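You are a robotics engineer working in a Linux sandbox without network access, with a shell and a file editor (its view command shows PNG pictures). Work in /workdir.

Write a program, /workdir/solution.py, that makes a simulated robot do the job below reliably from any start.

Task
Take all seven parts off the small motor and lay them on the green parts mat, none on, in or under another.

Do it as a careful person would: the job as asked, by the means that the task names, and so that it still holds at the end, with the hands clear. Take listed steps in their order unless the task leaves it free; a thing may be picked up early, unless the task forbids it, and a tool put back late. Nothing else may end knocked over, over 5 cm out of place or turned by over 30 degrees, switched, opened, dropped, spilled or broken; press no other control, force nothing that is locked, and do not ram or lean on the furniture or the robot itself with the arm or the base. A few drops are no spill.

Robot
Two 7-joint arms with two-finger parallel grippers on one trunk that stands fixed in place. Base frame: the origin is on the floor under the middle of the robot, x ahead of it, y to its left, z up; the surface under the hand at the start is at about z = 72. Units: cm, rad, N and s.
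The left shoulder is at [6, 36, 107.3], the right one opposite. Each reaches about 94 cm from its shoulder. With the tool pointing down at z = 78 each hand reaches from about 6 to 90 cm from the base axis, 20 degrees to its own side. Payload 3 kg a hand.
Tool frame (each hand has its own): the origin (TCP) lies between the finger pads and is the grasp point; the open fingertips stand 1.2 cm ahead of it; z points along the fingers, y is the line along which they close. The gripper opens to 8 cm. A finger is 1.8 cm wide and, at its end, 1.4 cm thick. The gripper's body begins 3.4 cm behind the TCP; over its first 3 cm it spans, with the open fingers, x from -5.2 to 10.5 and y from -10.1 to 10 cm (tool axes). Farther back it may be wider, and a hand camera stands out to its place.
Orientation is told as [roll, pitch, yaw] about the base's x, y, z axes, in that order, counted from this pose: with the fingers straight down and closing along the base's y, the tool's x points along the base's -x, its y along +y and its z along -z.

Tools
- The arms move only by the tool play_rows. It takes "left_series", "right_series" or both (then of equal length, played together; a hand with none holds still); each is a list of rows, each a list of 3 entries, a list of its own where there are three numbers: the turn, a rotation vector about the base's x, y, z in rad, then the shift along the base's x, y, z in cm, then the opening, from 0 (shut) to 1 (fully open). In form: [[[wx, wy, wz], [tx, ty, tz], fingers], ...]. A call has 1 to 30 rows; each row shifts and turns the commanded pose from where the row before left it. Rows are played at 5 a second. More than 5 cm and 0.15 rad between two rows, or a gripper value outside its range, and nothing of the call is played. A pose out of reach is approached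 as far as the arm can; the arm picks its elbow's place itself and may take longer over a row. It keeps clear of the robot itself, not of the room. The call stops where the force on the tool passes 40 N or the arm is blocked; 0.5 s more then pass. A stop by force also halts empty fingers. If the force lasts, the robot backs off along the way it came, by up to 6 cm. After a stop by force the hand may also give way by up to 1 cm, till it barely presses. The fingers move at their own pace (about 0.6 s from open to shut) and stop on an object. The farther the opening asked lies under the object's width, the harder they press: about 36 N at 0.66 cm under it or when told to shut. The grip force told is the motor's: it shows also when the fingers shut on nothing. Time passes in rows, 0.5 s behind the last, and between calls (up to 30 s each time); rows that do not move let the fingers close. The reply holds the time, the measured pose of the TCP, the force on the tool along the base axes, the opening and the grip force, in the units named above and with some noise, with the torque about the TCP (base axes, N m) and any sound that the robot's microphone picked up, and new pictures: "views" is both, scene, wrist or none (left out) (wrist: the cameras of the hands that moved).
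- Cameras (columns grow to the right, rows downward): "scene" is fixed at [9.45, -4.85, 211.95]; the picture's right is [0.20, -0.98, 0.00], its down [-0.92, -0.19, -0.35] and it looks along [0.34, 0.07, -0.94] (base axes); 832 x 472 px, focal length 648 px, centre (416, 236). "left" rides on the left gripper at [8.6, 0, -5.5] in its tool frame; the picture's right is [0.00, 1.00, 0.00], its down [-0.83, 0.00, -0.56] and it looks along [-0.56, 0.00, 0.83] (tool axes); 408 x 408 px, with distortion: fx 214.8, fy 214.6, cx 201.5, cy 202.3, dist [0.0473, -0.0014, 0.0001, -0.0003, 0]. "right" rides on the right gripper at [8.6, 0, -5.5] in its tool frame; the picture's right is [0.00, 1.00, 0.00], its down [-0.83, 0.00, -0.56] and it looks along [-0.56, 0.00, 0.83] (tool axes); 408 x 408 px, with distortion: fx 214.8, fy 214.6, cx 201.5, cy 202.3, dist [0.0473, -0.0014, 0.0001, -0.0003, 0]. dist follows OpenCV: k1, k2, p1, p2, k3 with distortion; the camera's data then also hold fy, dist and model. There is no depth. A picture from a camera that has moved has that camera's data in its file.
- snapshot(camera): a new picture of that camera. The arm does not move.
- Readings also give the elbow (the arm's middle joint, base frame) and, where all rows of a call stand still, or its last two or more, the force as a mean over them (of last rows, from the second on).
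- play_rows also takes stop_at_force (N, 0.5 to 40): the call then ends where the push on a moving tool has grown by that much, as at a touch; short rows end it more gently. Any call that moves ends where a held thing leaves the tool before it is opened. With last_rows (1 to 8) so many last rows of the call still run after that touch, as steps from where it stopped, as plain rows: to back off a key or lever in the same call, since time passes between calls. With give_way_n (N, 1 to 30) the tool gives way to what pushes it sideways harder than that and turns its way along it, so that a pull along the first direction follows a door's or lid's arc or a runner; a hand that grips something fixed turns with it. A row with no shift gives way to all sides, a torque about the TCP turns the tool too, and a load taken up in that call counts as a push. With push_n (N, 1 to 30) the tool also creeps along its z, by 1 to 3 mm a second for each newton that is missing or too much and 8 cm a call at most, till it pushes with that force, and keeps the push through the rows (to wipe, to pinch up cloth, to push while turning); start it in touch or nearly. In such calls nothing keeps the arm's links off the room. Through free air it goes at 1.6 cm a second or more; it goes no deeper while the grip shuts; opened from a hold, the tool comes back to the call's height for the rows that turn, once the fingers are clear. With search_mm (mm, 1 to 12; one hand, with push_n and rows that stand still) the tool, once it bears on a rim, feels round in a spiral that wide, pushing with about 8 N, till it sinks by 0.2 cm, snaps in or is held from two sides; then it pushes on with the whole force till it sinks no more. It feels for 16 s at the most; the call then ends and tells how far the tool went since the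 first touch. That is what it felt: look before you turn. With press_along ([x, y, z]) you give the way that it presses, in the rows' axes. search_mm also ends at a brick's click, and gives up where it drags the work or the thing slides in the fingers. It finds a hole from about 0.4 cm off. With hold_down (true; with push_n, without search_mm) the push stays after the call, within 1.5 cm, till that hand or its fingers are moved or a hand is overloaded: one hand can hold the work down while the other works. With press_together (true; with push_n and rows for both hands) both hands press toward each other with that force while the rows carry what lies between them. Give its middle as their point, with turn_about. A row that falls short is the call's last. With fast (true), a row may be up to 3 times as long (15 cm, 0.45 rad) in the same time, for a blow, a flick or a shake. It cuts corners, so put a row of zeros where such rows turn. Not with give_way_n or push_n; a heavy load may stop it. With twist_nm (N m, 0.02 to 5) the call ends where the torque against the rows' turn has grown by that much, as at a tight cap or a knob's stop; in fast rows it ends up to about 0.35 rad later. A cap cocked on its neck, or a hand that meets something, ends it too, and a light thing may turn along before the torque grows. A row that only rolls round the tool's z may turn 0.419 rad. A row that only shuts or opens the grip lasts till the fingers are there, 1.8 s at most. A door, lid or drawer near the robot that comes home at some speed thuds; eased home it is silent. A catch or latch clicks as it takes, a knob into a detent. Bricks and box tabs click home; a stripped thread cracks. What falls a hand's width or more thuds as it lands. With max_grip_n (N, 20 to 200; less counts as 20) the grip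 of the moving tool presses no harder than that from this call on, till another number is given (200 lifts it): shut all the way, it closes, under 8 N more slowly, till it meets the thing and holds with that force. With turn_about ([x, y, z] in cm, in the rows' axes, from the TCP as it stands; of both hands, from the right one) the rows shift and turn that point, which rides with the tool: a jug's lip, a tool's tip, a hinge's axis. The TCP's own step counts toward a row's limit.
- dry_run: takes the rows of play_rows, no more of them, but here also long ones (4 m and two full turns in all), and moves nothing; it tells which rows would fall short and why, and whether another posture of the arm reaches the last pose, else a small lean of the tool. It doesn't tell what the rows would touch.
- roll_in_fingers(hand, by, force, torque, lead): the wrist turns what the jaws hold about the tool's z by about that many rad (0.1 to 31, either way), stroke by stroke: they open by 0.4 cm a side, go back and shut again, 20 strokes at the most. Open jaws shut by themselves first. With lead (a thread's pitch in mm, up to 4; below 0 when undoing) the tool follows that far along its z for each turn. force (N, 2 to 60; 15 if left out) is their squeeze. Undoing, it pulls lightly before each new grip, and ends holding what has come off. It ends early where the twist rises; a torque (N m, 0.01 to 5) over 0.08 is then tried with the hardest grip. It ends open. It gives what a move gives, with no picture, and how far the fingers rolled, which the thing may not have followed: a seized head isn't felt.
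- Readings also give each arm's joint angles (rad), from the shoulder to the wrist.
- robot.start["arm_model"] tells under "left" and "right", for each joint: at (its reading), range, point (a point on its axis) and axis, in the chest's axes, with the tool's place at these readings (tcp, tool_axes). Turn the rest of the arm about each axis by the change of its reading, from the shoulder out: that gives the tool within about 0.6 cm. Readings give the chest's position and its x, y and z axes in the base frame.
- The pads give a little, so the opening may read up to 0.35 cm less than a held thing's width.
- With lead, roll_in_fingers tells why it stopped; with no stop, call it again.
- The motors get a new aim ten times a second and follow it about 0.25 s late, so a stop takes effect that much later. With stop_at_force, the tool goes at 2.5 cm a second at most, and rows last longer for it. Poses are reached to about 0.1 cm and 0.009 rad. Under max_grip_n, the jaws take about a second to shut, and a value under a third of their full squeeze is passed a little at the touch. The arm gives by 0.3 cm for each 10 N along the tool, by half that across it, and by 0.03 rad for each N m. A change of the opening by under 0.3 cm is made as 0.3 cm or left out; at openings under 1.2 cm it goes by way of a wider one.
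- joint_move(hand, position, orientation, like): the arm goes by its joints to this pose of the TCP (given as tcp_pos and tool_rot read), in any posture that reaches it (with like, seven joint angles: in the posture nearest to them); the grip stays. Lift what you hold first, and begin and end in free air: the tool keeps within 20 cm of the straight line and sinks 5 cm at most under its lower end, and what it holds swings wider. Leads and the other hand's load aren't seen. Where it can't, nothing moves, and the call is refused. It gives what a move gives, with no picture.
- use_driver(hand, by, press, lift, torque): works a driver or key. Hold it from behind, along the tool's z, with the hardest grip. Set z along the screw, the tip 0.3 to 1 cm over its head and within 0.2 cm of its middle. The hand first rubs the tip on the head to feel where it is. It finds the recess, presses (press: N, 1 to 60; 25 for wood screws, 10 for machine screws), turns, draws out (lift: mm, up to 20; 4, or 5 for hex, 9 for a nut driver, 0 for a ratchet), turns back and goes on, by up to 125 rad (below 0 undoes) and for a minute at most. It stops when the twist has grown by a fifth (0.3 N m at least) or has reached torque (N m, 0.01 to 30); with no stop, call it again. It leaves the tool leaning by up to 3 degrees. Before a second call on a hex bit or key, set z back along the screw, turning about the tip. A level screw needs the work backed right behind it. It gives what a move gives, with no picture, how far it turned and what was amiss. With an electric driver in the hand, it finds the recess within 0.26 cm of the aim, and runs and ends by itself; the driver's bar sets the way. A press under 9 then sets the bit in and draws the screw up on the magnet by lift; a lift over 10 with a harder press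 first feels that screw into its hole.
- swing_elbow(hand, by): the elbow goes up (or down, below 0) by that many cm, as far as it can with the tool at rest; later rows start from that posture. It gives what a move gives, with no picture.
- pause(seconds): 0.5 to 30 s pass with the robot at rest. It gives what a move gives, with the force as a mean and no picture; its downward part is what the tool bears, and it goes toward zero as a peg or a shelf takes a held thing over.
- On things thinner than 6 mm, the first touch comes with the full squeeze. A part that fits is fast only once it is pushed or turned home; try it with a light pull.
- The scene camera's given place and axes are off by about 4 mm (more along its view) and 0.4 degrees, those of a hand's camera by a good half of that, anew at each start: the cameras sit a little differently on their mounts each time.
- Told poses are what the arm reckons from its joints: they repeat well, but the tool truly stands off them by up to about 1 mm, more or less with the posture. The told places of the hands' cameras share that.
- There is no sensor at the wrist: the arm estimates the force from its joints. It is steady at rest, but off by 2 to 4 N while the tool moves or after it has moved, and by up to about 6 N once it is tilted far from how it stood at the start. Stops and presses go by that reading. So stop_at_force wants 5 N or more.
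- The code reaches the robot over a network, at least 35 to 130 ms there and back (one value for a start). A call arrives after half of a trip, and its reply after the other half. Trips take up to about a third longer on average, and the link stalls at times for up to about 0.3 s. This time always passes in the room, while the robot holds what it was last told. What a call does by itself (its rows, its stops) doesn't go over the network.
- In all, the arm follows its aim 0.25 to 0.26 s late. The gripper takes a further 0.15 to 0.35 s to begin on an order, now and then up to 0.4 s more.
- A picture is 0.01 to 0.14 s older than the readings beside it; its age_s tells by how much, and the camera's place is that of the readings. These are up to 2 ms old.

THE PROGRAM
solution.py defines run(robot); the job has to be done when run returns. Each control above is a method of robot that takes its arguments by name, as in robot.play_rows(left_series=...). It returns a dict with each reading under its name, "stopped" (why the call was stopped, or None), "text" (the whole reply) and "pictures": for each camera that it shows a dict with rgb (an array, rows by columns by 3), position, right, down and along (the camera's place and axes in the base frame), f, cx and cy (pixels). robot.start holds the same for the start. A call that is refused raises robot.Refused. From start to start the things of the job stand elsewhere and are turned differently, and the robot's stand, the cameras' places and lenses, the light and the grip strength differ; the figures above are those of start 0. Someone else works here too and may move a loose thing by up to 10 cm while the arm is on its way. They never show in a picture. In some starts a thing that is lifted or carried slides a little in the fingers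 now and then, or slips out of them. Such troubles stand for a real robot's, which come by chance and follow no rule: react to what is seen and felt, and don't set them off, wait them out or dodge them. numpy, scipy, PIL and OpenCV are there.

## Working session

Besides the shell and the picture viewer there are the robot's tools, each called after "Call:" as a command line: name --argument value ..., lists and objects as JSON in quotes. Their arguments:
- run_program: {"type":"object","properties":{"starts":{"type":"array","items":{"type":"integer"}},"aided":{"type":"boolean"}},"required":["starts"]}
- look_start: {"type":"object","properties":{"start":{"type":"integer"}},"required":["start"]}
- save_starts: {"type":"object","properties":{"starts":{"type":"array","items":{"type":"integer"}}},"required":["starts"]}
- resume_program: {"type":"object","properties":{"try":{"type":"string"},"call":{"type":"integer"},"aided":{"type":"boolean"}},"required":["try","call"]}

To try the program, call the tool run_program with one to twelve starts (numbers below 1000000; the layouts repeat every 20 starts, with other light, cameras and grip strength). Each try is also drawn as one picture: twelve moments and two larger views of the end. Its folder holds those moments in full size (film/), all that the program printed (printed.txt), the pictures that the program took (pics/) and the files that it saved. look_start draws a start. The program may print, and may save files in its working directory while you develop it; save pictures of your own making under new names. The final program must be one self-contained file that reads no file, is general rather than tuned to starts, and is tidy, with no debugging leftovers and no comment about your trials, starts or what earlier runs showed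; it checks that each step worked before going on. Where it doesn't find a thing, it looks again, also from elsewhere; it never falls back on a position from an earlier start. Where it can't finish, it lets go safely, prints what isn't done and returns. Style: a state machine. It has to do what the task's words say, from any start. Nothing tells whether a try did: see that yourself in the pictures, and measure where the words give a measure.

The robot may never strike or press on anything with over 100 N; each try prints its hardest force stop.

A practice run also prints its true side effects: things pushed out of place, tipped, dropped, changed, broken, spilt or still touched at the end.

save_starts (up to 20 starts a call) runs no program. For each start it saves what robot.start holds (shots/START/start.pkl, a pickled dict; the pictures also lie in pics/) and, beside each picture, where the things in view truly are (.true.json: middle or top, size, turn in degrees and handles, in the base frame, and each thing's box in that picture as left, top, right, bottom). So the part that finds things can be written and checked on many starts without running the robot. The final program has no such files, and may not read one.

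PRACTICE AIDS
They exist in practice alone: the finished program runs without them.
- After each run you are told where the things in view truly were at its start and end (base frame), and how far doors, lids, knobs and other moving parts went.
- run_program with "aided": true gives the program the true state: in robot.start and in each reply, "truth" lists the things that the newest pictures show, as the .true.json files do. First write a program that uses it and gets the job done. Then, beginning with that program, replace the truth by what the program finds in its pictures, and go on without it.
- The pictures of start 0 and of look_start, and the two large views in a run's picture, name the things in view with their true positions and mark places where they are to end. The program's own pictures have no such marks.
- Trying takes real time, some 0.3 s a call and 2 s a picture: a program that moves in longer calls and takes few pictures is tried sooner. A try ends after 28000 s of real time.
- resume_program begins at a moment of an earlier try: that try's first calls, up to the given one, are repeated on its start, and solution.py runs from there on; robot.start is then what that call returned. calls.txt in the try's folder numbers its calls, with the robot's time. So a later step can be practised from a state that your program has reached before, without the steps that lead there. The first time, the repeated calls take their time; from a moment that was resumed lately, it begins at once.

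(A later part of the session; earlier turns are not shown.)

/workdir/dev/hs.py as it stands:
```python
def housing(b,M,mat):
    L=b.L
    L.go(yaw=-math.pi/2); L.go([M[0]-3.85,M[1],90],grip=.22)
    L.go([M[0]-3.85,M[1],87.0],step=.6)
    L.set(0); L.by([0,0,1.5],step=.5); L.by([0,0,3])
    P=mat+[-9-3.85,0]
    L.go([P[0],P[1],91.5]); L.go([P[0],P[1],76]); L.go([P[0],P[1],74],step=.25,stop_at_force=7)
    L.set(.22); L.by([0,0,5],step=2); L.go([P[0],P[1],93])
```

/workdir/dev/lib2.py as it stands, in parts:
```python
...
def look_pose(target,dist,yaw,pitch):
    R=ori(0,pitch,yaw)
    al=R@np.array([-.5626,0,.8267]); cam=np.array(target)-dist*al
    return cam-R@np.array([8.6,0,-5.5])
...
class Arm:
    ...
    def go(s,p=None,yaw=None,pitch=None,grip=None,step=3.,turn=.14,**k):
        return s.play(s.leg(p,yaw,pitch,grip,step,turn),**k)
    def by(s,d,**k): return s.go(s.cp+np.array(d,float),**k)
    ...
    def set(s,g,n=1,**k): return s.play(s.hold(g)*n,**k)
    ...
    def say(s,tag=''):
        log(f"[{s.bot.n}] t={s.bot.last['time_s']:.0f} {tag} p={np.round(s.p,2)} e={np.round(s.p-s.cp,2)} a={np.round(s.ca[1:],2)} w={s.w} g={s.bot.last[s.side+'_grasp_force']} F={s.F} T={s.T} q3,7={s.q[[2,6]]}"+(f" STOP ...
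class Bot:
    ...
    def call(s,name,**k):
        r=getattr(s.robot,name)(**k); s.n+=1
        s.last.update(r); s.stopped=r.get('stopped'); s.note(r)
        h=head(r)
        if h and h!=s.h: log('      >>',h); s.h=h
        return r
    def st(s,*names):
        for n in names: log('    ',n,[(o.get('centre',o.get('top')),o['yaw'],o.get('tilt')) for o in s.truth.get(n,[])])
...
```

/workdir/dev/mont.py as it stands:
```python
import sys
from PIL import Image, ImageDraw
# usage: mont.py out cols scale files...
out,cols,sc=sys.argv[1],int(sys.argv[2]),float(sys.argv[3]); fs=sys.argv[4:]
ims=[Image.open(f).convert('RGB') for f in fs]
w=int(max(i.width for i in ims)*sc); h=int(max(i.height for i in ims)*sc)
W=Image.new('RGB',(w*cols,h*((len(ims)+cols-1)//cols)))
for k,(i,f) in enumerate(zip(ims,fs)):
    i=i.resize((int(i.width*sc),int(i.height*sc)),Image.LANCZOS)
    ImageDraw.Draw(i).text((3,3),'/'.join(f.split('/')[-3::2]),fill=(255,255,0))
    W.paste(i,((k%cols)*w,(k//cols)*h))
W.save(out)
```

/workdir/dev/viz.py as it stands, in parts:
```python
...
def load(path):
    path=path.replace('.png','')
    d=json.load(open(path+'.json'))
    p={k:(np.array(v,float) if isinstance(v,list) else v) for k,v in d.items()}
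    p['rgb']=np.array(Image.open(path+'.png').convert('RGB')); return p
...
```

```bash
cd /workdir; ls runs; ls runs/010_start8 runs/010_start8/pics runs/011_start8/pics; cat shots/8/*.true.json | head -150
```

```text
002_start0
003_start0
004_start0
005_start0
005_start1
005_start2
006_start2
007_start2
008_start2
008_start8
009_start2
009_start8
010_start8
011_start8
runs/010_start8:
calls.txt
film
film.png
log.txt
pics
printed.txt
solution.py

runs/010_start8/pics:
215_left.json
215_left.png
216_left.json
216_left.png
218_left.json
218_left.png
221_left.json
221_left.png
222_left.json
222_left.png
225_left.json
225_left.png
228_left.json
228_left.png
229_left.json
229_left.png
230_left.json
230_left.png
231_left.json
231_left.png
232_left.json
232_left.png

runs/011_start8/pics:
227_left.json
227_left.png
228_left.json
228_left.png
230_left.json
230_left.png
232_left.json
232_left.png
235_left.json
235_left.png
236_left.json
236_left.png
240_left.json
240_left.png
242_left.json
242_left.png
243_left.json
243_left.png
244_left.json
244_left.png
245_left.json
245_left.pngcat: 'shots/8/*.true.json': No such file or directory
```

```bash
cd /workdir; ls shots/8 shots/8/*; cat shots/8/pics/*scene*.true.json | python -c "
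import json,sys
d=json.load(sys.stdin)
t=d['things'] if isinstance(d,dict) else d
for o in t: print(o)
"; python dev/mont.py /tmp/a.png 3 1.3 runs/010_start8/pics/{225,228,229,230,231,232}_left.png; cat runs/011_start8/log.txt
```

```text
shots/8/start.pkl

shots/8:
pics
start.pkl

shots/8/pics:
000_left.json
000_left.png
000_left.true.json
000_right.json
000_right.png
000_right.true.json
000_scene.json
000_scene.png
000_scene.true.json
{'name': 'green parts mat', 'top': [56.6, -20.5, 72.4], 'size': [38.0, 33.0], 'yaw': -90.0}
{'name': 'copper head gasket', 'centre': [57.2, 12.0, 80.1], 'size': [8.8, 11.6, 0.2], 'yaw': -90.0, 'tilt': 0, 'foot_top_z': [80.0, 80.1]}
{'name': 'finned head', 'centre': [58.6, 12.0, 82.4], 'size': [10.8, 14.8, 4.5], 'yaw': -90.0, 'tilt': 0, 'foot_top_z': [80.1, 84.6], 'box': [287, 165, 362, 260]}
{'name': 'short cam housing', 'centre': [58.6, 12.0, 86.2], 'size': [12.8, 8.8, 3.2], 'yaw': -90.0, 'tilt': 0, 'foot_top_z': [84.6, 87.8], 'box': [277, 173, 365, 233]}
{'name': 'black head bolt', 'centre': [55.4, 15.2, 84.0], 'size': [1.7, 1.7, 9.7], 'yaw': -90.0, 'tilt': 0, 'foot_top_z': [79.1, 88.9], 'box': [291, 213, 303, 225]}
{'name': 'black head bolt', 'centre': [55.4, 8.8, 84.0], 'size': [1.7, 1.7, 9.7], 'yaw': -90.0, 'tilt': 0, 'foot_top_z': [79.1, 88.9], 'box': [335, 213, 346, 226]}
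{'name': 'black head bolt', 'centre': [61.8, 15.2, 84.0], 'size': [1.7, 1.7, 9.7], 'yaw': -90.0, 'tilt': 0, 'foot_top_z': [79.1, 88.9], 'box': [294, 172, 306, 184]}
{'name': 'black head bolt', 'centre': [61.8, 8.8, 84.0], 'size': [1.7, 1.7, 9.7], 'yaw': -90.0, 'tilt': 0, 'foot_top_z': [79.1, 88.9], 'box': [337, 173, 348, 185]}
{'name': 'tee socket wrench', 'centre': [55.6, 33.0, 78.0], 'size': [11.0, 2.0, 10.9], 'yaw': 0.0, 'tilt': 0, 'foot_top_z': [72.6, 83.4]}
{'name': 'leaflet', 'centre': [85.4, 18.2, 85.3], 'size': [42.0, 19.3, 26.5], 'yaw': -89.0, 'tilt': 0, 'foot_top_z': [72.0, 98.5], 'box': [147, 0, 422, 139]}
[14] t=469 above p=[58.61 15.34 86.31] e=[ 0.01 -0.03  0.01] a=[0. 0.] w=2.4 g=0.2 F=[-0.7  0.2  1.6] T=[-0.24 -0.15 -0.03] q3,7=[-0.009  0.365]
[15] t=471 in p=[58.61 15.31 85.6 ] e=[0. 0. 0.] a=[0. 0.] w=2.4 g=0.0 F=[-0.6 -0.1  1.9] T=[-0.1  -0.11 -0.01] q3,7=[-0.009  0.363] STOP=stopped in row 8 (left hand): the force on the tool changed by as much as was asked; the c
[17] t=473 shut p=[58.61 15.34 85.69] e=[ 0.    0.03 -0.01] a=[0. 0.] w=2.19 g=34.3 F=[ 0.1 -0.1  1.4] T=[ 0.03 -0.08  0.  ] q3,7=[-0.014  0.375]
     finned head [([58.6, 12.0, 82.4], -90.0, 0)]
[19] t=475 up p=[58.65 15.34 89.07] e=[-0.04  0.01 -0.07] a=[-0.  0.] w=0.0 g=26.8 F=[-0.4 -0.7  0.6] T=[-0.1  -0.08  0.02] q3,7=[-0.014  0.377]
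     finned head [([58.8, 11.3, 82.4], -94.0, 0)]
     copper head gasket [([57.2, 12.0, 80.1], -90.0, 0)]
[20] t=477 weigh p=[58.66 15.34 89.07] e=[-0.03  0.01 -0.07] a=[-0.  0.] w=0.0 g=26.6 F=[-0.4 -0.7  0.7] T=[-0.11 -0.08  0.03] q3,7=[-0.014  0.375]
[22] t=481 over p=[63.62 -5.71 79.03] e=[ 0.02 -0.08  0.03] a=[-0.  0.] w=0.0 g=27.0 F=[ 1.  -0.3  1. ] T=[-0.09  0.03  0.01] q3,7=[0.038 0.654]
     finned head [([58.8, 11.3, 82.4], -94.0, 0)]
[23] t=485 down p=[63.59 -5.72 75.01] e=[-0.01 -0.09  0.01] a=[-0.  0.] w=0.0 g=26.6 F=[ 0.4 -0.7  1.7] T=[-0.07  0.02  0.02] q3,7=[0.035 0.656]
     finned head [([58.8, 11.3, 82.4], -94.0, 0)]
     finned head [([58.8, 11.3, 82.4], -94.0, 0)]
[28] t=494 view p=[56.61 12.97 88.53] e=[ 0.01  0.01 -0.02] a=[ 0.   -1.57] w=8.01 g=0.1 F=[-0.6 -1.2  1.5] T=[-0.05 -0.13 -0.02] q3,7=[ 0.229 -1.056]
[29] t=496 view p=[56.64 16.21 87.42] e=[ 0.04 -0.01 -0.08] a=[-0.4  -1.57] w=8.01 g=0.0 F=[ 0.6 -1.1  0.4] T=[-0.05 -0.01 -0.04] q3,7=[ 0.496 -1.724]
[30] t=499 view p=[60.56 11.95 87.62] e=[-0.07 -0.05  0.02] a=[0.6 0. ] w=8.01 g=0.1 F=[0.8 1.9 2.7] T=[-0.27 -0.1   0.07] q3,7=[-0.005  0.281]
[31] t=500 view p=[55.7  11.99 88.53] e=[ 0.06 -0.01 -0.02] a=[0. 0.] w=8.01 g=0.1 F=[ 2.3 -0.3  1.3] T=[-0.12  0.28  0.03] q3,7=[-0.087  0.421]
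```

View /tmp/a.png

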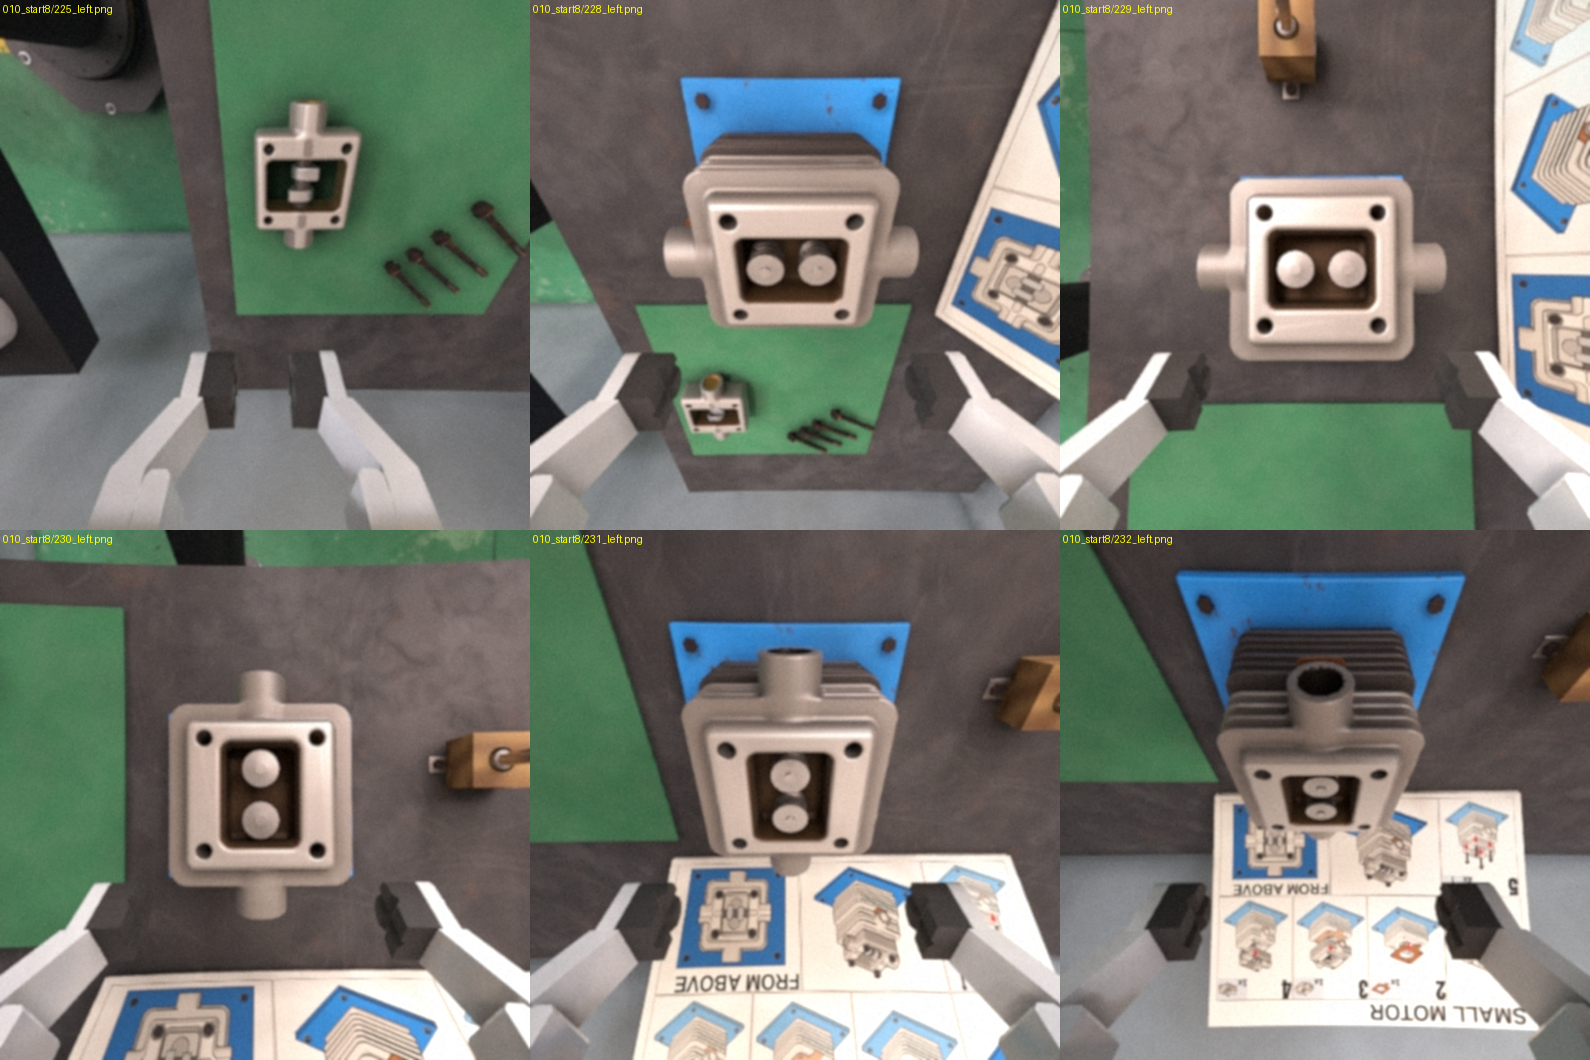

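```bash
cd /workdir; python dev/mont.py /tmp/a.png 3 1.5 runs/011_start8/pics/{227,228,230,232,243,245}_left.png
```

```text
(no output)
```

View /tmp/a.png

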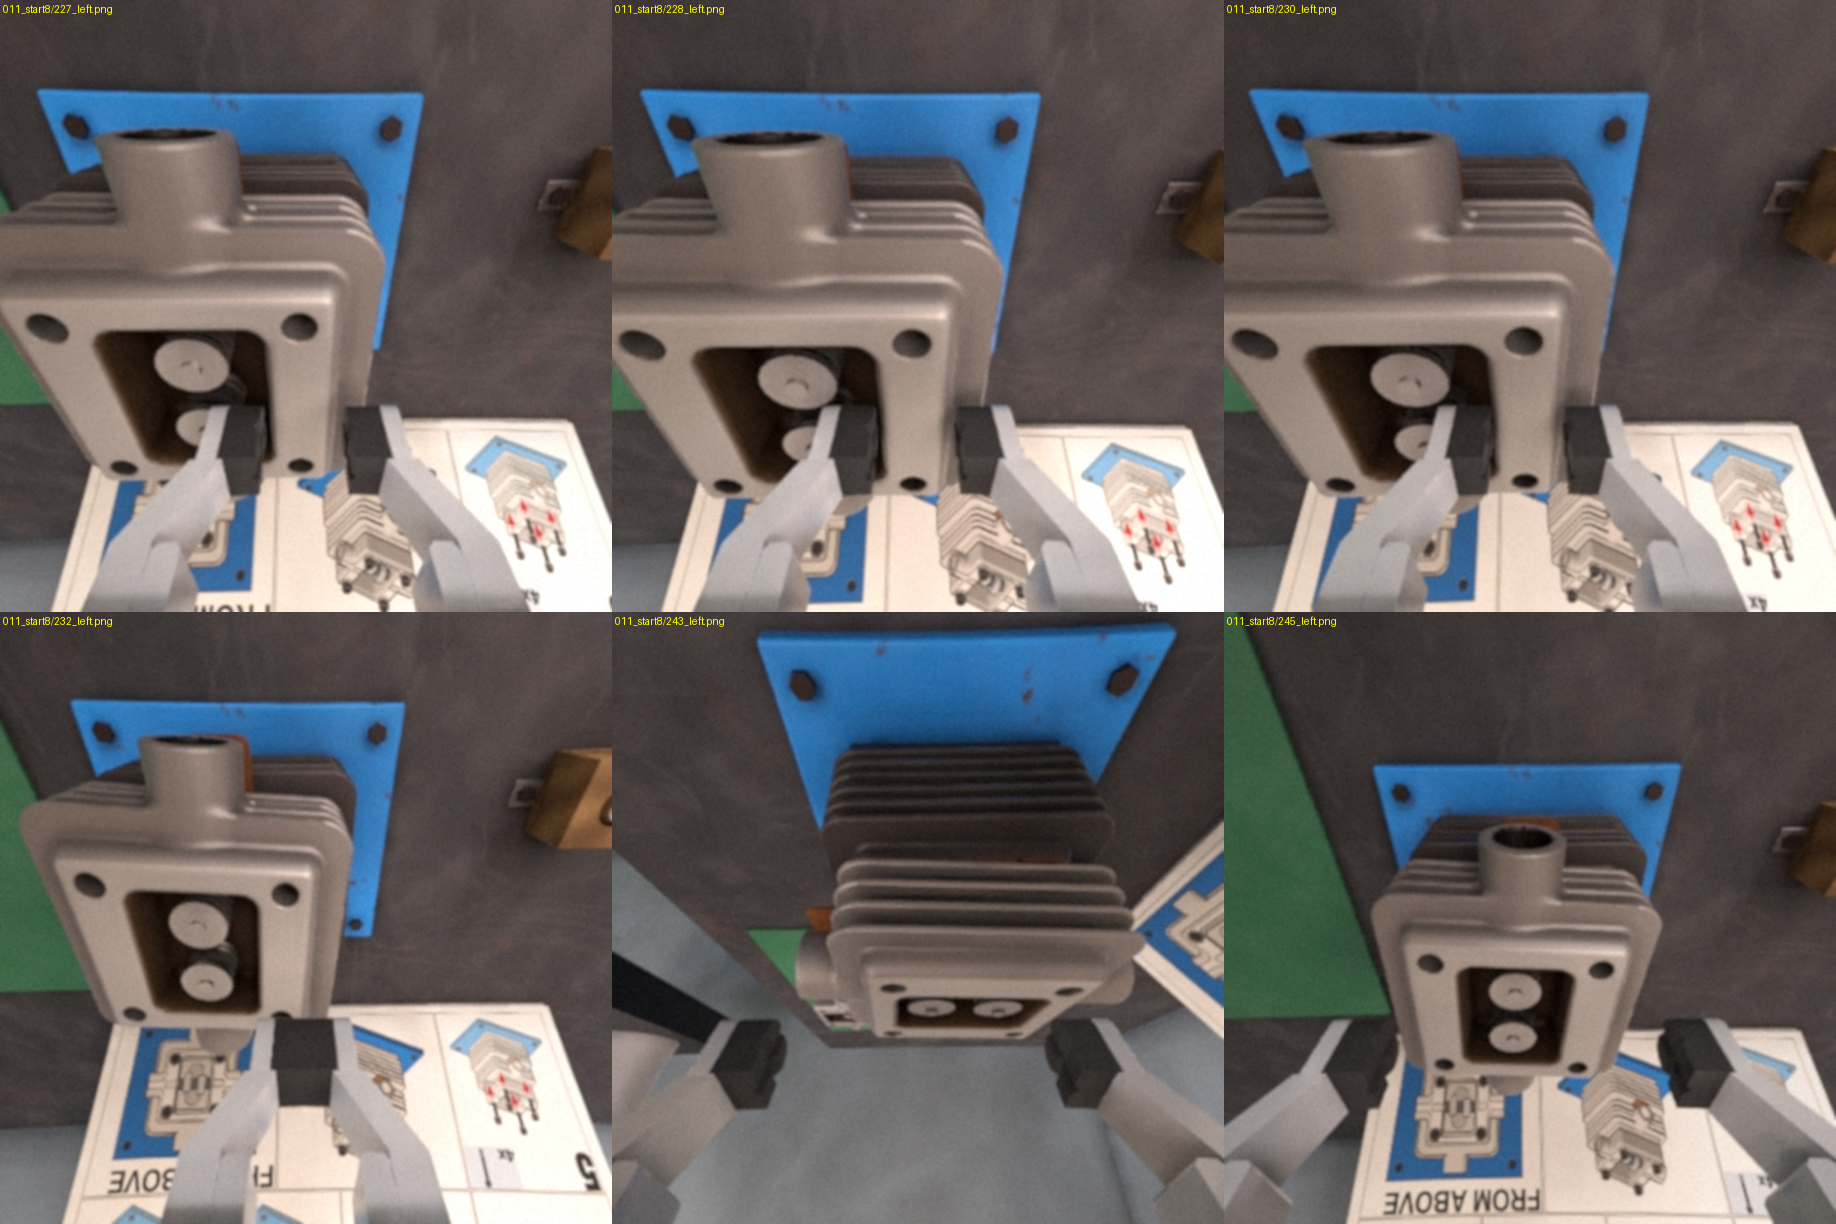

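```bash
cd /workdir/dev; cat > e11.py <<'EOF'
def run(robot):
    b=Bot(robot); L=b.L; Rr=b.Rt
    M=np.array([58.6,12.]); mat=np.array([56.6,-20.5])
    housing(b,M,mat)
    H='finned head'
    X=M[0]-6.45
    L.go([X,M[1],90],0,0,grip=.55)
    L.go([X,M[1],85.5],views='wrist'); L.say('above')
    L.go([X,M[1],82.0],step=.3,stop_at_force=7,views='wrist'); L.say('in')
    L.set(0,views='wrist'); L.say('shut'); b.st(H)
    L.by([0,0,1.5],step=.3,views='wrist'); L.say('up'); b.st(H)
    L.by([0,0,2],step=1,views='wrist'); L.say('up'); b.st(H,'copper head gasket')
    b.call('pause',seconds=1); L.say('weigh')
    P=mat+[7-6.45,11.5]
    L.go([P[0],P[1],L.cp[2]],step=2); L.go([P[0],P[1],77],step=2,views='wrist'); L.say('over'); b.st(H)
    L.go([P[0],P[1],74.3],step=.25,stop_at_force=14,views='wrist'); L.say('down'); b.st(H)
    L.set(.55); L.by([0,0,5],step=1); L.go([P[0],P[1],92],views='wrist'); b.st(H)
    L.go([M[0],M[1],92],grip=1)
    for yaw,pitch,d in [(-1.57,0,17),(-1.57,-.4,17),(0,.6,22),(0,0,17)]:
        L.go(look_pose([M[0]-2,M[1],80],d,yaw,pitch),yaw,pitch,views='wrist'); L.say('view')
    L.go([M[0],M[1],96],0,0)
EOF
cat lib2.py hs.py e11.py > ../solution.py
```

```text
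(no output)
```

Call:
resume_program --try "009_start8" --call 171 --aided true

```text
start 8: the program ran to its end; ended at 502 s after 31 calls; force stops 0; side effects: none; picture: runs/012_start8/film.png
truly, at the start (base frame, cm): green parts mat top [56.6, -20.5, 72.4], turned -90.0 degrees; copper head gasket middle [57.2, 12.0, 80.1], turned -90.0 degrees; finned head middle [58.6, 12.0, 82.4], turned -90.0 degrees; short cam housing middle [58.6, 12.0, 86.2], turned -90.0 degrees; black head bolt middle [55.4, 15.2, 84.0], turned -90.0 degrees; black head bolt middle [55.4, 8.8, 84.0], turned -90.0 degrees; black head bolt middle [61.8, 15.2, 84.0], turned -90.0 degrees; black head bolt middle [61.8, 8.8, 84.0], turned -90.0 degrees; tee socket wrench middle [55.6, 33.0, 78.0], turned 0.0 degrees; leaflet middle [85.4, 18.2, 85.3], turned -89.0 degrees
truly, at the end (base frame, cm): green parts mat top [56.6, -20.5, 72.4], turned -90.0 degrees; copper head gasket middle [57.2, 12.0, 80.1], turned -90.0 degrees; finned head middle [63.5, -9.1, 74.6], turned -90.0 degrees; short cam housing middle [47.8, -20.6, 74.0], turned -90.0 degrees; black head bolt middle [61.8, -34.1, 73.0], turned 40.0 degrees; black head bolt middle [66.2, -29.8, 73.0], turned -123.0 degrees; black head bolt middle [64.0, -32.1, 73.0], turned 42.0 degrees; black head bolt middle [69.0, -26.7, 73.0], turned 51.0 degrees; tee socket wrench middle [55.6, 33.0, 78.0], turned 0.0 degrees; leaflet middle [85.4, 18.2, 85.3], turned -89.0 degrees
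```

```bash
cd /workdir; cat runs/012_start8/log.txt; ls runs/012_start8/pics/*.png; python dev/mont.py /tmp/a.png 4 1.15 runs/012_start8/pics/*_left.png
```

```text
      >> heard: thud
[14] t=469 above p=[52.22 12.   85.52] e=[0.07 0.   0.02] a=[0. 0.] w=4.41 g=0.1 F=[-0.6  0.2  1.9] T=[-0.22 -0.14 -0.01] q3,7=[0.024 0.487]
[15] t=472 in p=[52.22 12.03 81.99] e=[ 0.07  0.03 -0.01] a=[0. 0.] w=4.41 g=0.0 F=[ 0.3 -1.2  2.8] T=[-0.04 -0.03 -0.1 ] q3,7=[0.023 0.49 ]
[16] t=473 shut p=[52.19 12.04 82.01] e=[0.04 0.04 0.01] a=[0. 0.] w=3.0 g=34.4 F=[-0.1 -0.2  2.3] T=[-0.13 -0.42 -0.01] q3,7=[0.021 0.49 ]
     finned head [([58.6, 12.0, 82.4], -90.0, 0)]
[17] t=475 up p=[52.19 12.02 83.3 ] e=[ 0.04  0.02 -0.2 ] a=[0. 0.] w=3.0 g=34.1 F=[ 0.1 -1.1 -5.8] T=[-0.01  0.29  0.04] q3,7=[0.026 0.485]
     finned head [([58.6, 12.0, 82.9], -90.0, 7)]
[18] t=476 up p=[52.11 12.03 85.42] e=[-0.04  0.03 -0.08] a=[0. 0.] w=3.0 g=34.3 F=[-0.6 -0.6 -6.3] T=[-0.04  0.33  0.  ] q3,7=[0.03  0.478]
     finned head [([58.5, 12.0, 84.3], -90.0, 13)]
     copper head gasket [([57.2, 12.0, 80.1], -90.0, 0)]
[19] t=477 weigh p=[52.11 12.04 85.55] e=[-0.04  0.04  0.05] a=[0. 0.] w=3.0 g=34.0 F=[-0.1 -1.  -5.8] T=[-0.01  0.39 -0.01] q3,7=[0.026 0.489]
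[21] t=482 over p=[57.13 -8.97 77.06] e=[-0.02  0.03  0.06] a=[0. 0.] w=3.0 g=33.9 F=[ 0.6 -0.4 -6. ] T=[-0.05  0.45 -0.02] q3,7=[0.061 0.764]
     finned head [([63.5, -9.0, 76.0], -90.0, 12)]
[22] t=484 down p=[57.04 -9.03 74.52] e=[-0.11 -0.03  0.22] a=[0. 0.] w=3.0 g=33.9 F=[-2.4 -1.9  1.9] T=[-0.09 -0.3   0.05] q3,7=[0.044 0.782]
     finned head [([63.6, -9.1, 74.8], -90.0, 1)]
     finned head [([63.5, -9.1, 74.6], -90.0, 0)]
[27] t=494 view p=[56.5  12.92 88.46] e=[-0.1  -0.04 -0.09] a=[ 0.   -1.57] w=8.01 g=0.1 F=[-0.7 -0.5  1. ] T=[-0.13 -0.13  0.02] q3,7=[ 0.236 -1.065]
[28] t=495 view p=[56.53 16.04 87.47] e=[-0.07 -0.18 -0.03] a=[-0.4  -1.57] w=8.01 g=0.0 F=[ 0.2 -0.4  0.2] T=[-0.11  0.04 -0.01] q3,7=[ 0.501 -1.728]
[29] t=499 view p=[60.59 11.94 92.55] e=[-0.06 -0.06 -0.05] a=[0.6 0. ] w=8.01 g=0.1 F=[0.4 1.8 2. ] T=[-0.26 -0.11  0.08] q3,7=[0.033 0.302]
[30] t=500 view p=[55.62 11.93 88.44] e=[-0.02 -0.07 -0.11] a=[0. 0.] w=8.01 g=0.2 F=[ 2.6 -0.1  1.9] T=[-0.08  0.29  0.03] q3,7=[-0.009  0.449]
runs/012_start8/pics/227_left.png
runs/012_start8/pics/228_left.png
runs/012_start8/pics/229_left.png
runs/012_start8/pics/230_left.png
runs/012_start8/pics/231_left.png
runs/012_start8/pics/234_left.png
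runs/012_start8/pics/235_left.png
runs/012_start8/pics/239_left.png
runs/012_start8/pics/241_left.png
runs/012_start8/pics/242_left.png
runs/012_start8/pics/243_left.png
runs/012_start8/pics/244_left.png
```

View /tmp/a.png

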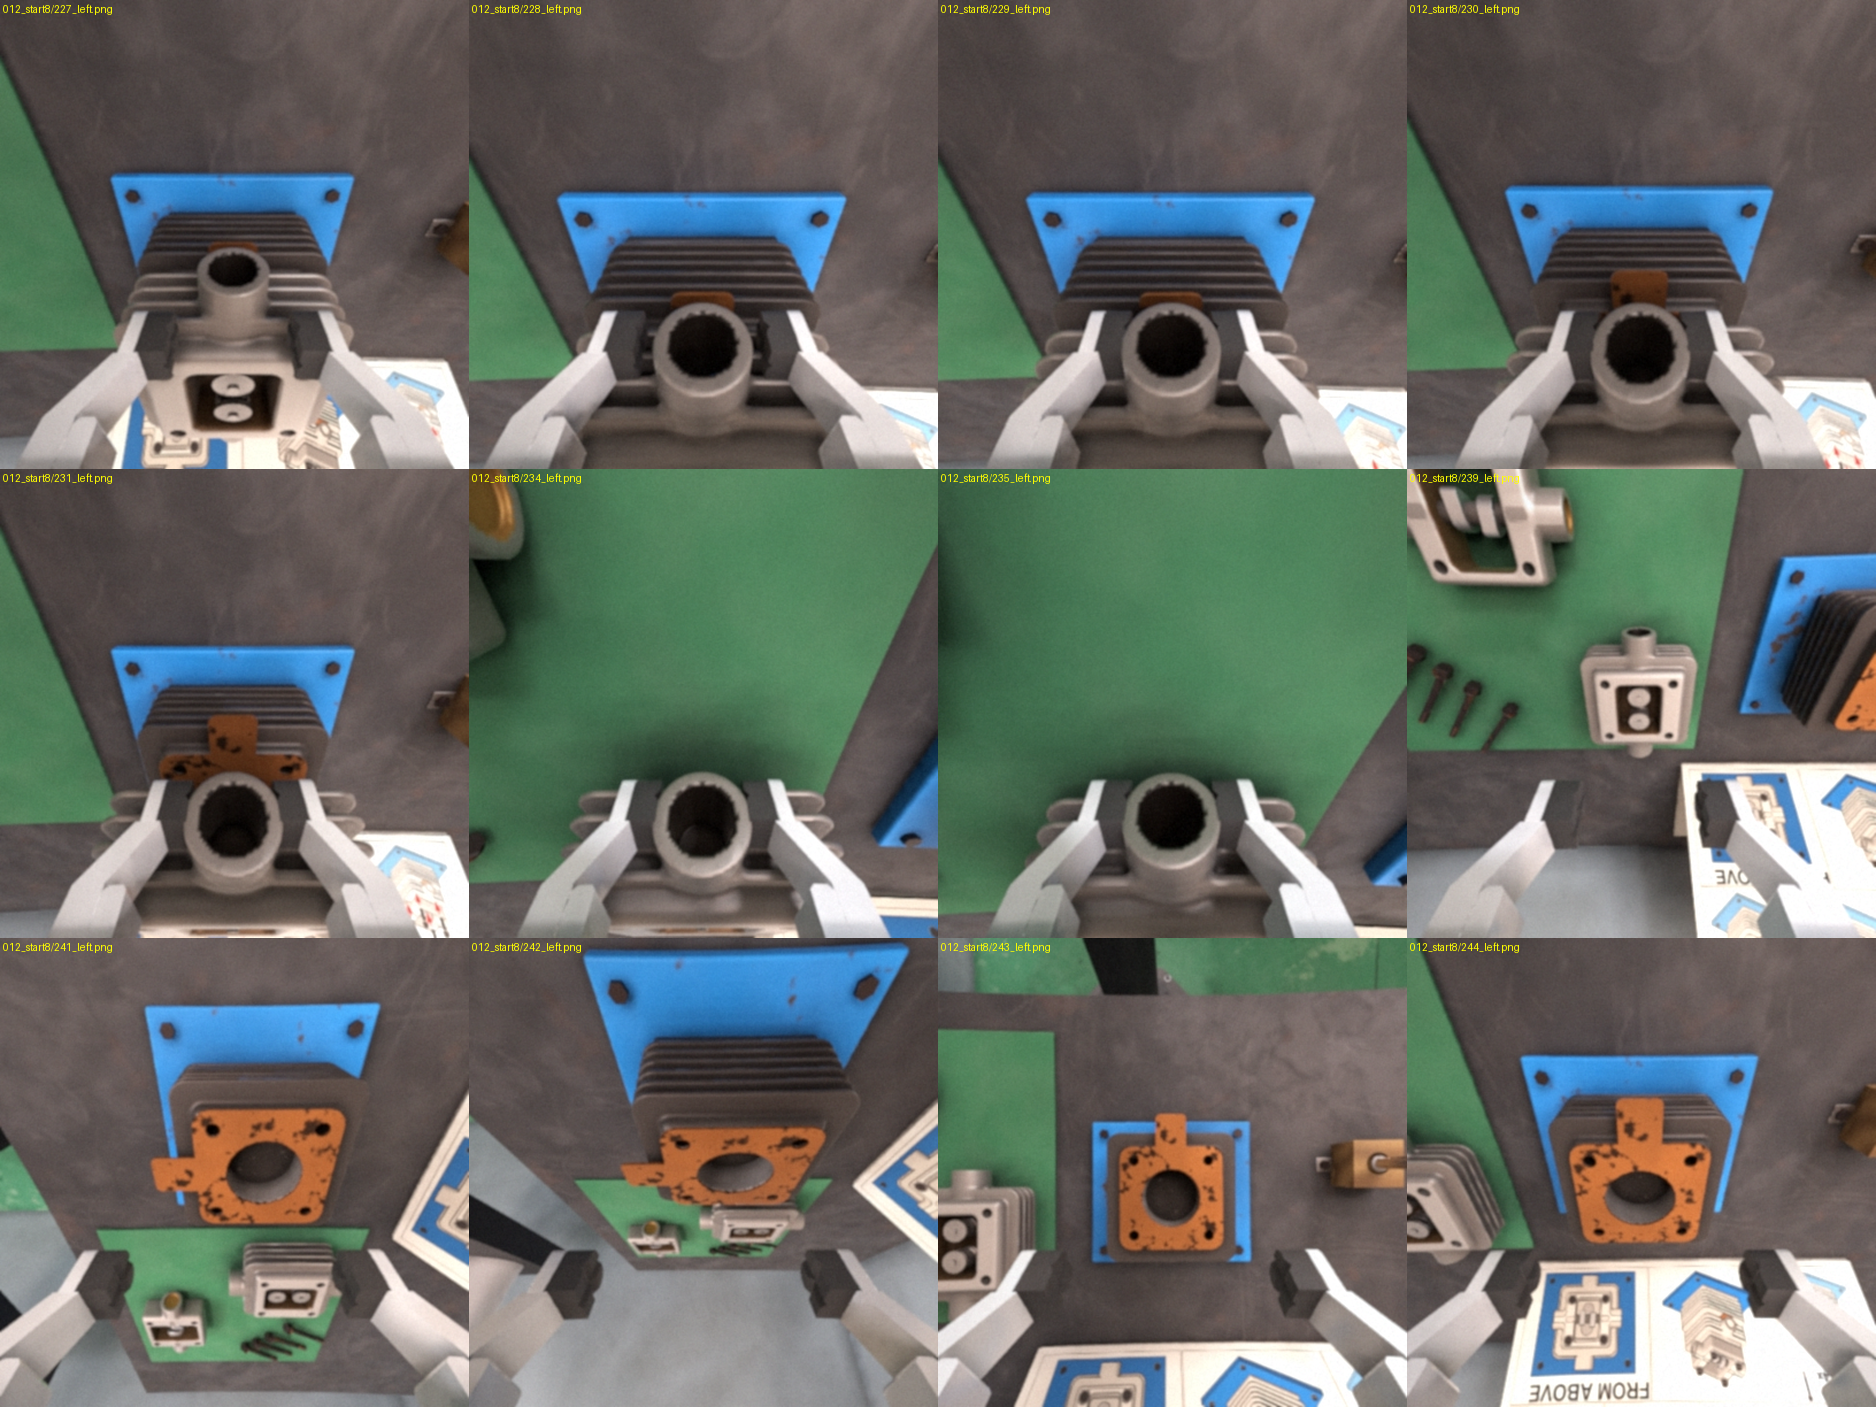

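```bash
cd /workdir/dev; tail -40 ../runs/012_start8/calls.txt | cut -c1-150; cat > e12.py <<'EOF'
def headoff(b,M,mat):
    L=b.L
    X=M[0]-6.45
    L.go([X,M[1],90],0,0,grip=.55); L.say('a')
    L.go([X,M[1],85.5]); L.say('b')
    L.go([X,M[1],82.0],step=.3,stop_at_force=7)
    L.set(0)
    L.by([0,0,1.5],step=.3)
    L.by([0,0,2],step=1)
    P=mat+[7-6.45,11.5]
    L.go([P[0],P[1],L.cp[2]],step=2); L.go([P[0],P[1],77],step=2)
    L.go([P[0],P[1],74.3],step=.25,stop_at_force=14)
    L.set(.55); L.by([0,0,5],step=1); L.go([P[0],P[1],88])
def run(robot):
    b=Bot(robot); L=b.L; Rr=b.Rt
    M=np.array([58.6,12.]); mat=np.array([56.6,-20.5])
    housing(b,M,mat); L.say('housing')
    headoff(b,M,mat)
    G='copper head gasket'
    X=M[0]-6.35
    L.go([X,M[1],88],0,0,grip=.45)
    L.go([X,M[1],82.5],views='wrist'); L.say('above')
    L.go([X,M[1],80.7],step=.3,stop_at_force=6,views='wrist'); L.say('in')
    L.set(0,max_grip_n=20,views='wrist'); L.say('shut'); b.st(G)
    L.by([0,0,1.5],step=.5,views='wrist'); L.say('up'); b.st(G)
    b.call('pause',seconds=1); L.say('weigh')
    P=mat+[-9-4.5,12]
    L.go([P[0],M[1]-5,L.cp[2]]);L.go([P[0],P[1],L.cp[2]],step=2); L.go([P[0],P[1],75.5],step=2,views='wrist'); L.say('over'); b.st(G)
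    L.go([P[0],P[1],73.3],step=.25,stop_at_force=6,views='wrist'); L.say('down'); b.st(G)
    L.set(.45); L.by([0,0,5],step=1); L.go([P[0],P[1],92],views='wrist'); b.st(G)
    L.go(look_pose([mat[0],mat[1]+3,72.4],34,0,.6),0,.6,grip=1,views='both')
EOF
cat lib2.py hs.py e12.py > ../solution.py
```

```text
163 427.8 s play_rows
164 430.2 s play_rows
165 431.4 s play_rows
166 434.2 s play_rows
167 435.1 s play_rows
168 436.3 s play_rows
169 438.7 s play_rows
170 438.7 s snapshot
171 444.9 s play_rows
172 447.8 s play_rows
173 449.2 s play_rows
174 450.8 s play_rows
175 451.9 s play_rows
176 453.1 s play_rows
177 453.9 s play_rows
178 456.8 s play_rows
179 458.2 s play_rows
180 461.6 s play_rows
181 462.5 s play_rows
182 463.7 s play_rows
183 465.0 s play_rows
184 468.0 s play_rows
185 468.9 s play_rows
186 471.9 s play_rows
187 473.1 s play_rows
188 474.7 s play_rows
189 475.6 s play_rows
190 477.2 s pause
191 479.9 s play_rows
192 481.5 s play_rows
193 484.3 s play_rows
194 486.0 s play_rows
195 487.6 s play_rows
196 489.1 s play_rows
197 491.3 s play_rows
198 494.3 s play_rows
199 495.4 s play_rows
200 498.8 s play_rows
201 500.4 s play_rows
202 501.5 s play_rows
```

Call:
resume_program --try "009_start8" --call 171 --aided true

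```text
start 8: the program ran to its end; ended at 511 s after 38 calls; force stops 1, the hardest at 40 N; side effects: none; picture: runs/013_start8/film.png
truly, at the start (base frame, cm): green parts mat top [56.6, -20.5, 72.4], turned -90.0 degrees; copper head gasket middle [57.2, 12.0, 80.1], turned -90.0 degrees; finned head middle [58.6, 12.0, 82.4], turned -90.0 degrees; short cam housing middle [58.6, 12.0, 86.2], turned -90.0 degrees; black head bolt middle [55.4, 15.2, 84.0], turned -90.0 degrees; black head bolt middle [55.4, 8.8, 84.0], turned -90.0 degrees; black head bolt middle [61.8, 15.2, 84.0], turned -90.0 degrees; black head bolt middle [61.8, 8.8, 84.0], turned -90.0 degrees; tee socket wrench middle [55.6, 33.0, 78.0], turned 0.0 degrees; leaflet middle [85.4, 18.2, 85.3], turned -89.0 degrees
truly, at the end (base frame, cm): green parts mat top [56.6, -20.5, 72.4], turned -90.0 degrees; copper head gasket middle [48.0, -8.3, 72.5], turned -89.0 degrees; finned head middle [59.5, 1.7, 77.5], turned -90.0 degrees; short cam housing middle [47.5, -20.5, 74.0], turned -90.0 degrees; black head bolt middle [61.8, -34.1, 73.0], turned 40.0 degrees; black head bolt middle [66.2, -29.8, 73.0], turned -123.0 degrees; black head bolt middle [64.0, -32.1, 73.0], turned 42.0 degrees; black head bolt middle [69.0, -26.7, 73.0], turned 51.0 degrees
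```

```bash
cd /workdir; cat runs/013_start8/log.txt; ls runs/013_start8/pics/*.png; python dev/mont.py /tmp/a.png 4 1.15 runs/013_start8/pics/*_left.png
```

```text
[12] t=465 housing p=[ 43.79 -20.49  92.98] e=[ 0.04  0.01 -0.02] a=[-0.01 -1.58] w=1.8 g=0.0 F=[0.8 0.1 0.1] T=[-0.11  0.   -0.06] q3,7=[ 0.349 -0.461]
[13] t=468 a p=[52.19 11.95 90.04] e=[ 0.04 -0.05  0.04] a=[0. 0.] w=4.38 g=0.1 F=[ 0.4 -0.6  1.1] T=[-0.01  0.   -0.03] q3,7=[0.026 0.476]
[14] t=469 b p=[52.19 11.99 85.48] e=[ 0.04 -0.01 -0.02] a=[0. 0.] w=4.38 g=0.2 F=[-0.6  0.4  2. ] T=[-0.27 -0.07 -0.01] q3,7=[0.026 0.483]
      >> stops so far: 1, the hardest at 40 N
[26] t=491 above p=[52.24 12.22 82.43] e=[-0.01  0.22 -0.07] a=[0. 0.] w=3.63 g=0.0 F=[ 0.8 -0.5  1.7] T=[-0.02  0.07  0.04] q3,7=[0.035 0.466]
[27] t=493 in p=[52.3  12.24 80.56] e=[ 0.05  0.24 -0.14] a=[0. 0.] w=3.63 g=0.0 F=[ 0.3 -1.   2. ] T=[-0.01 -0.06  0.03] q3,7=[0.033 0.466]
[28] t=494 shut p=[52.31 12.24 80.56] e=[ 0.06  0.24 -0.14] a=[0. 0.] w=2.55 g=17.6 F=[ 0.3 -0.8  1.8] T=[-0.03 -0.03  0.03] q3,7=[0.033 0.466]
     copper head gasket [([57.2, 12.3, 80.1], -89.0, 0)]
[29] t=496 up p=[52.28 12.26 82.05] e=[ 0.03  0.26 -0.15] a=[0. 0.] w=2.55 g=17.9 F=[ 0.5 -1.3 -0.7] T=[-0.03  0.04  0.  ] q3,7=[0.035 0.464]
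     copper head gasket [([57.2, 12.3, 81.6], -89.0, 0)]
[30] t=497 weigh p=[52.27 12.25 82.05] e=[ 0.02  0.25 -0.15] a=[0. 0.] w=2.55 g=17.9 F=[ 0.4 -1.3 -0.6] T=[-0.03  0.03  0.  ] q3,7=[0.035 0.464]
[33] t=502 over p=[43.15 -8.34 75.39] e=[ 0.05  0.16 -0.11] a=[0. 0.] w=2.55 g=18.0 F=[-0.4  0.1  1.3] T=[-0.19 -0.03  0.  ] q3,7=[0.073 0.925]
     copper head gasket [([48.1, -8.3, 75.2], -89.0, 4)]
[34] t=504 down p=[43.13 -8.31 73.68] e=[0. 0. 0.] a=[0. 0.] w=2.55 g=17.7 F=[ 0.9 -0.3  1.6] T=[-0.06  0.11  0.09] q3,7=[0.068 0.927] STOP=stopped in row 9 (left hand): the force on the tool changed by as much as was asked; the c
     copper head gasket [([48.0, -8.2, 73.5], -89.0, 3)]
     copper head gasket [([48.0, -8.3, 72.5], -89.0, 0)]
SHORT [-3.68586062  1.9        -1.09380433]
runs/013_start8/pics/240_left.png
runs/013_start8/pics/241_left.png
runs/013_start8/pics/242_left.png
runs/013_start8/pics/243_left.png
runs/013_start8/pics/247_left.png
runs/013_start8/pics/248_left.png
runs/013_start8/pics/251_left.png
runs/013_start8/pics/252_left.png
runs/013_start8/pics/252_scene.png
```

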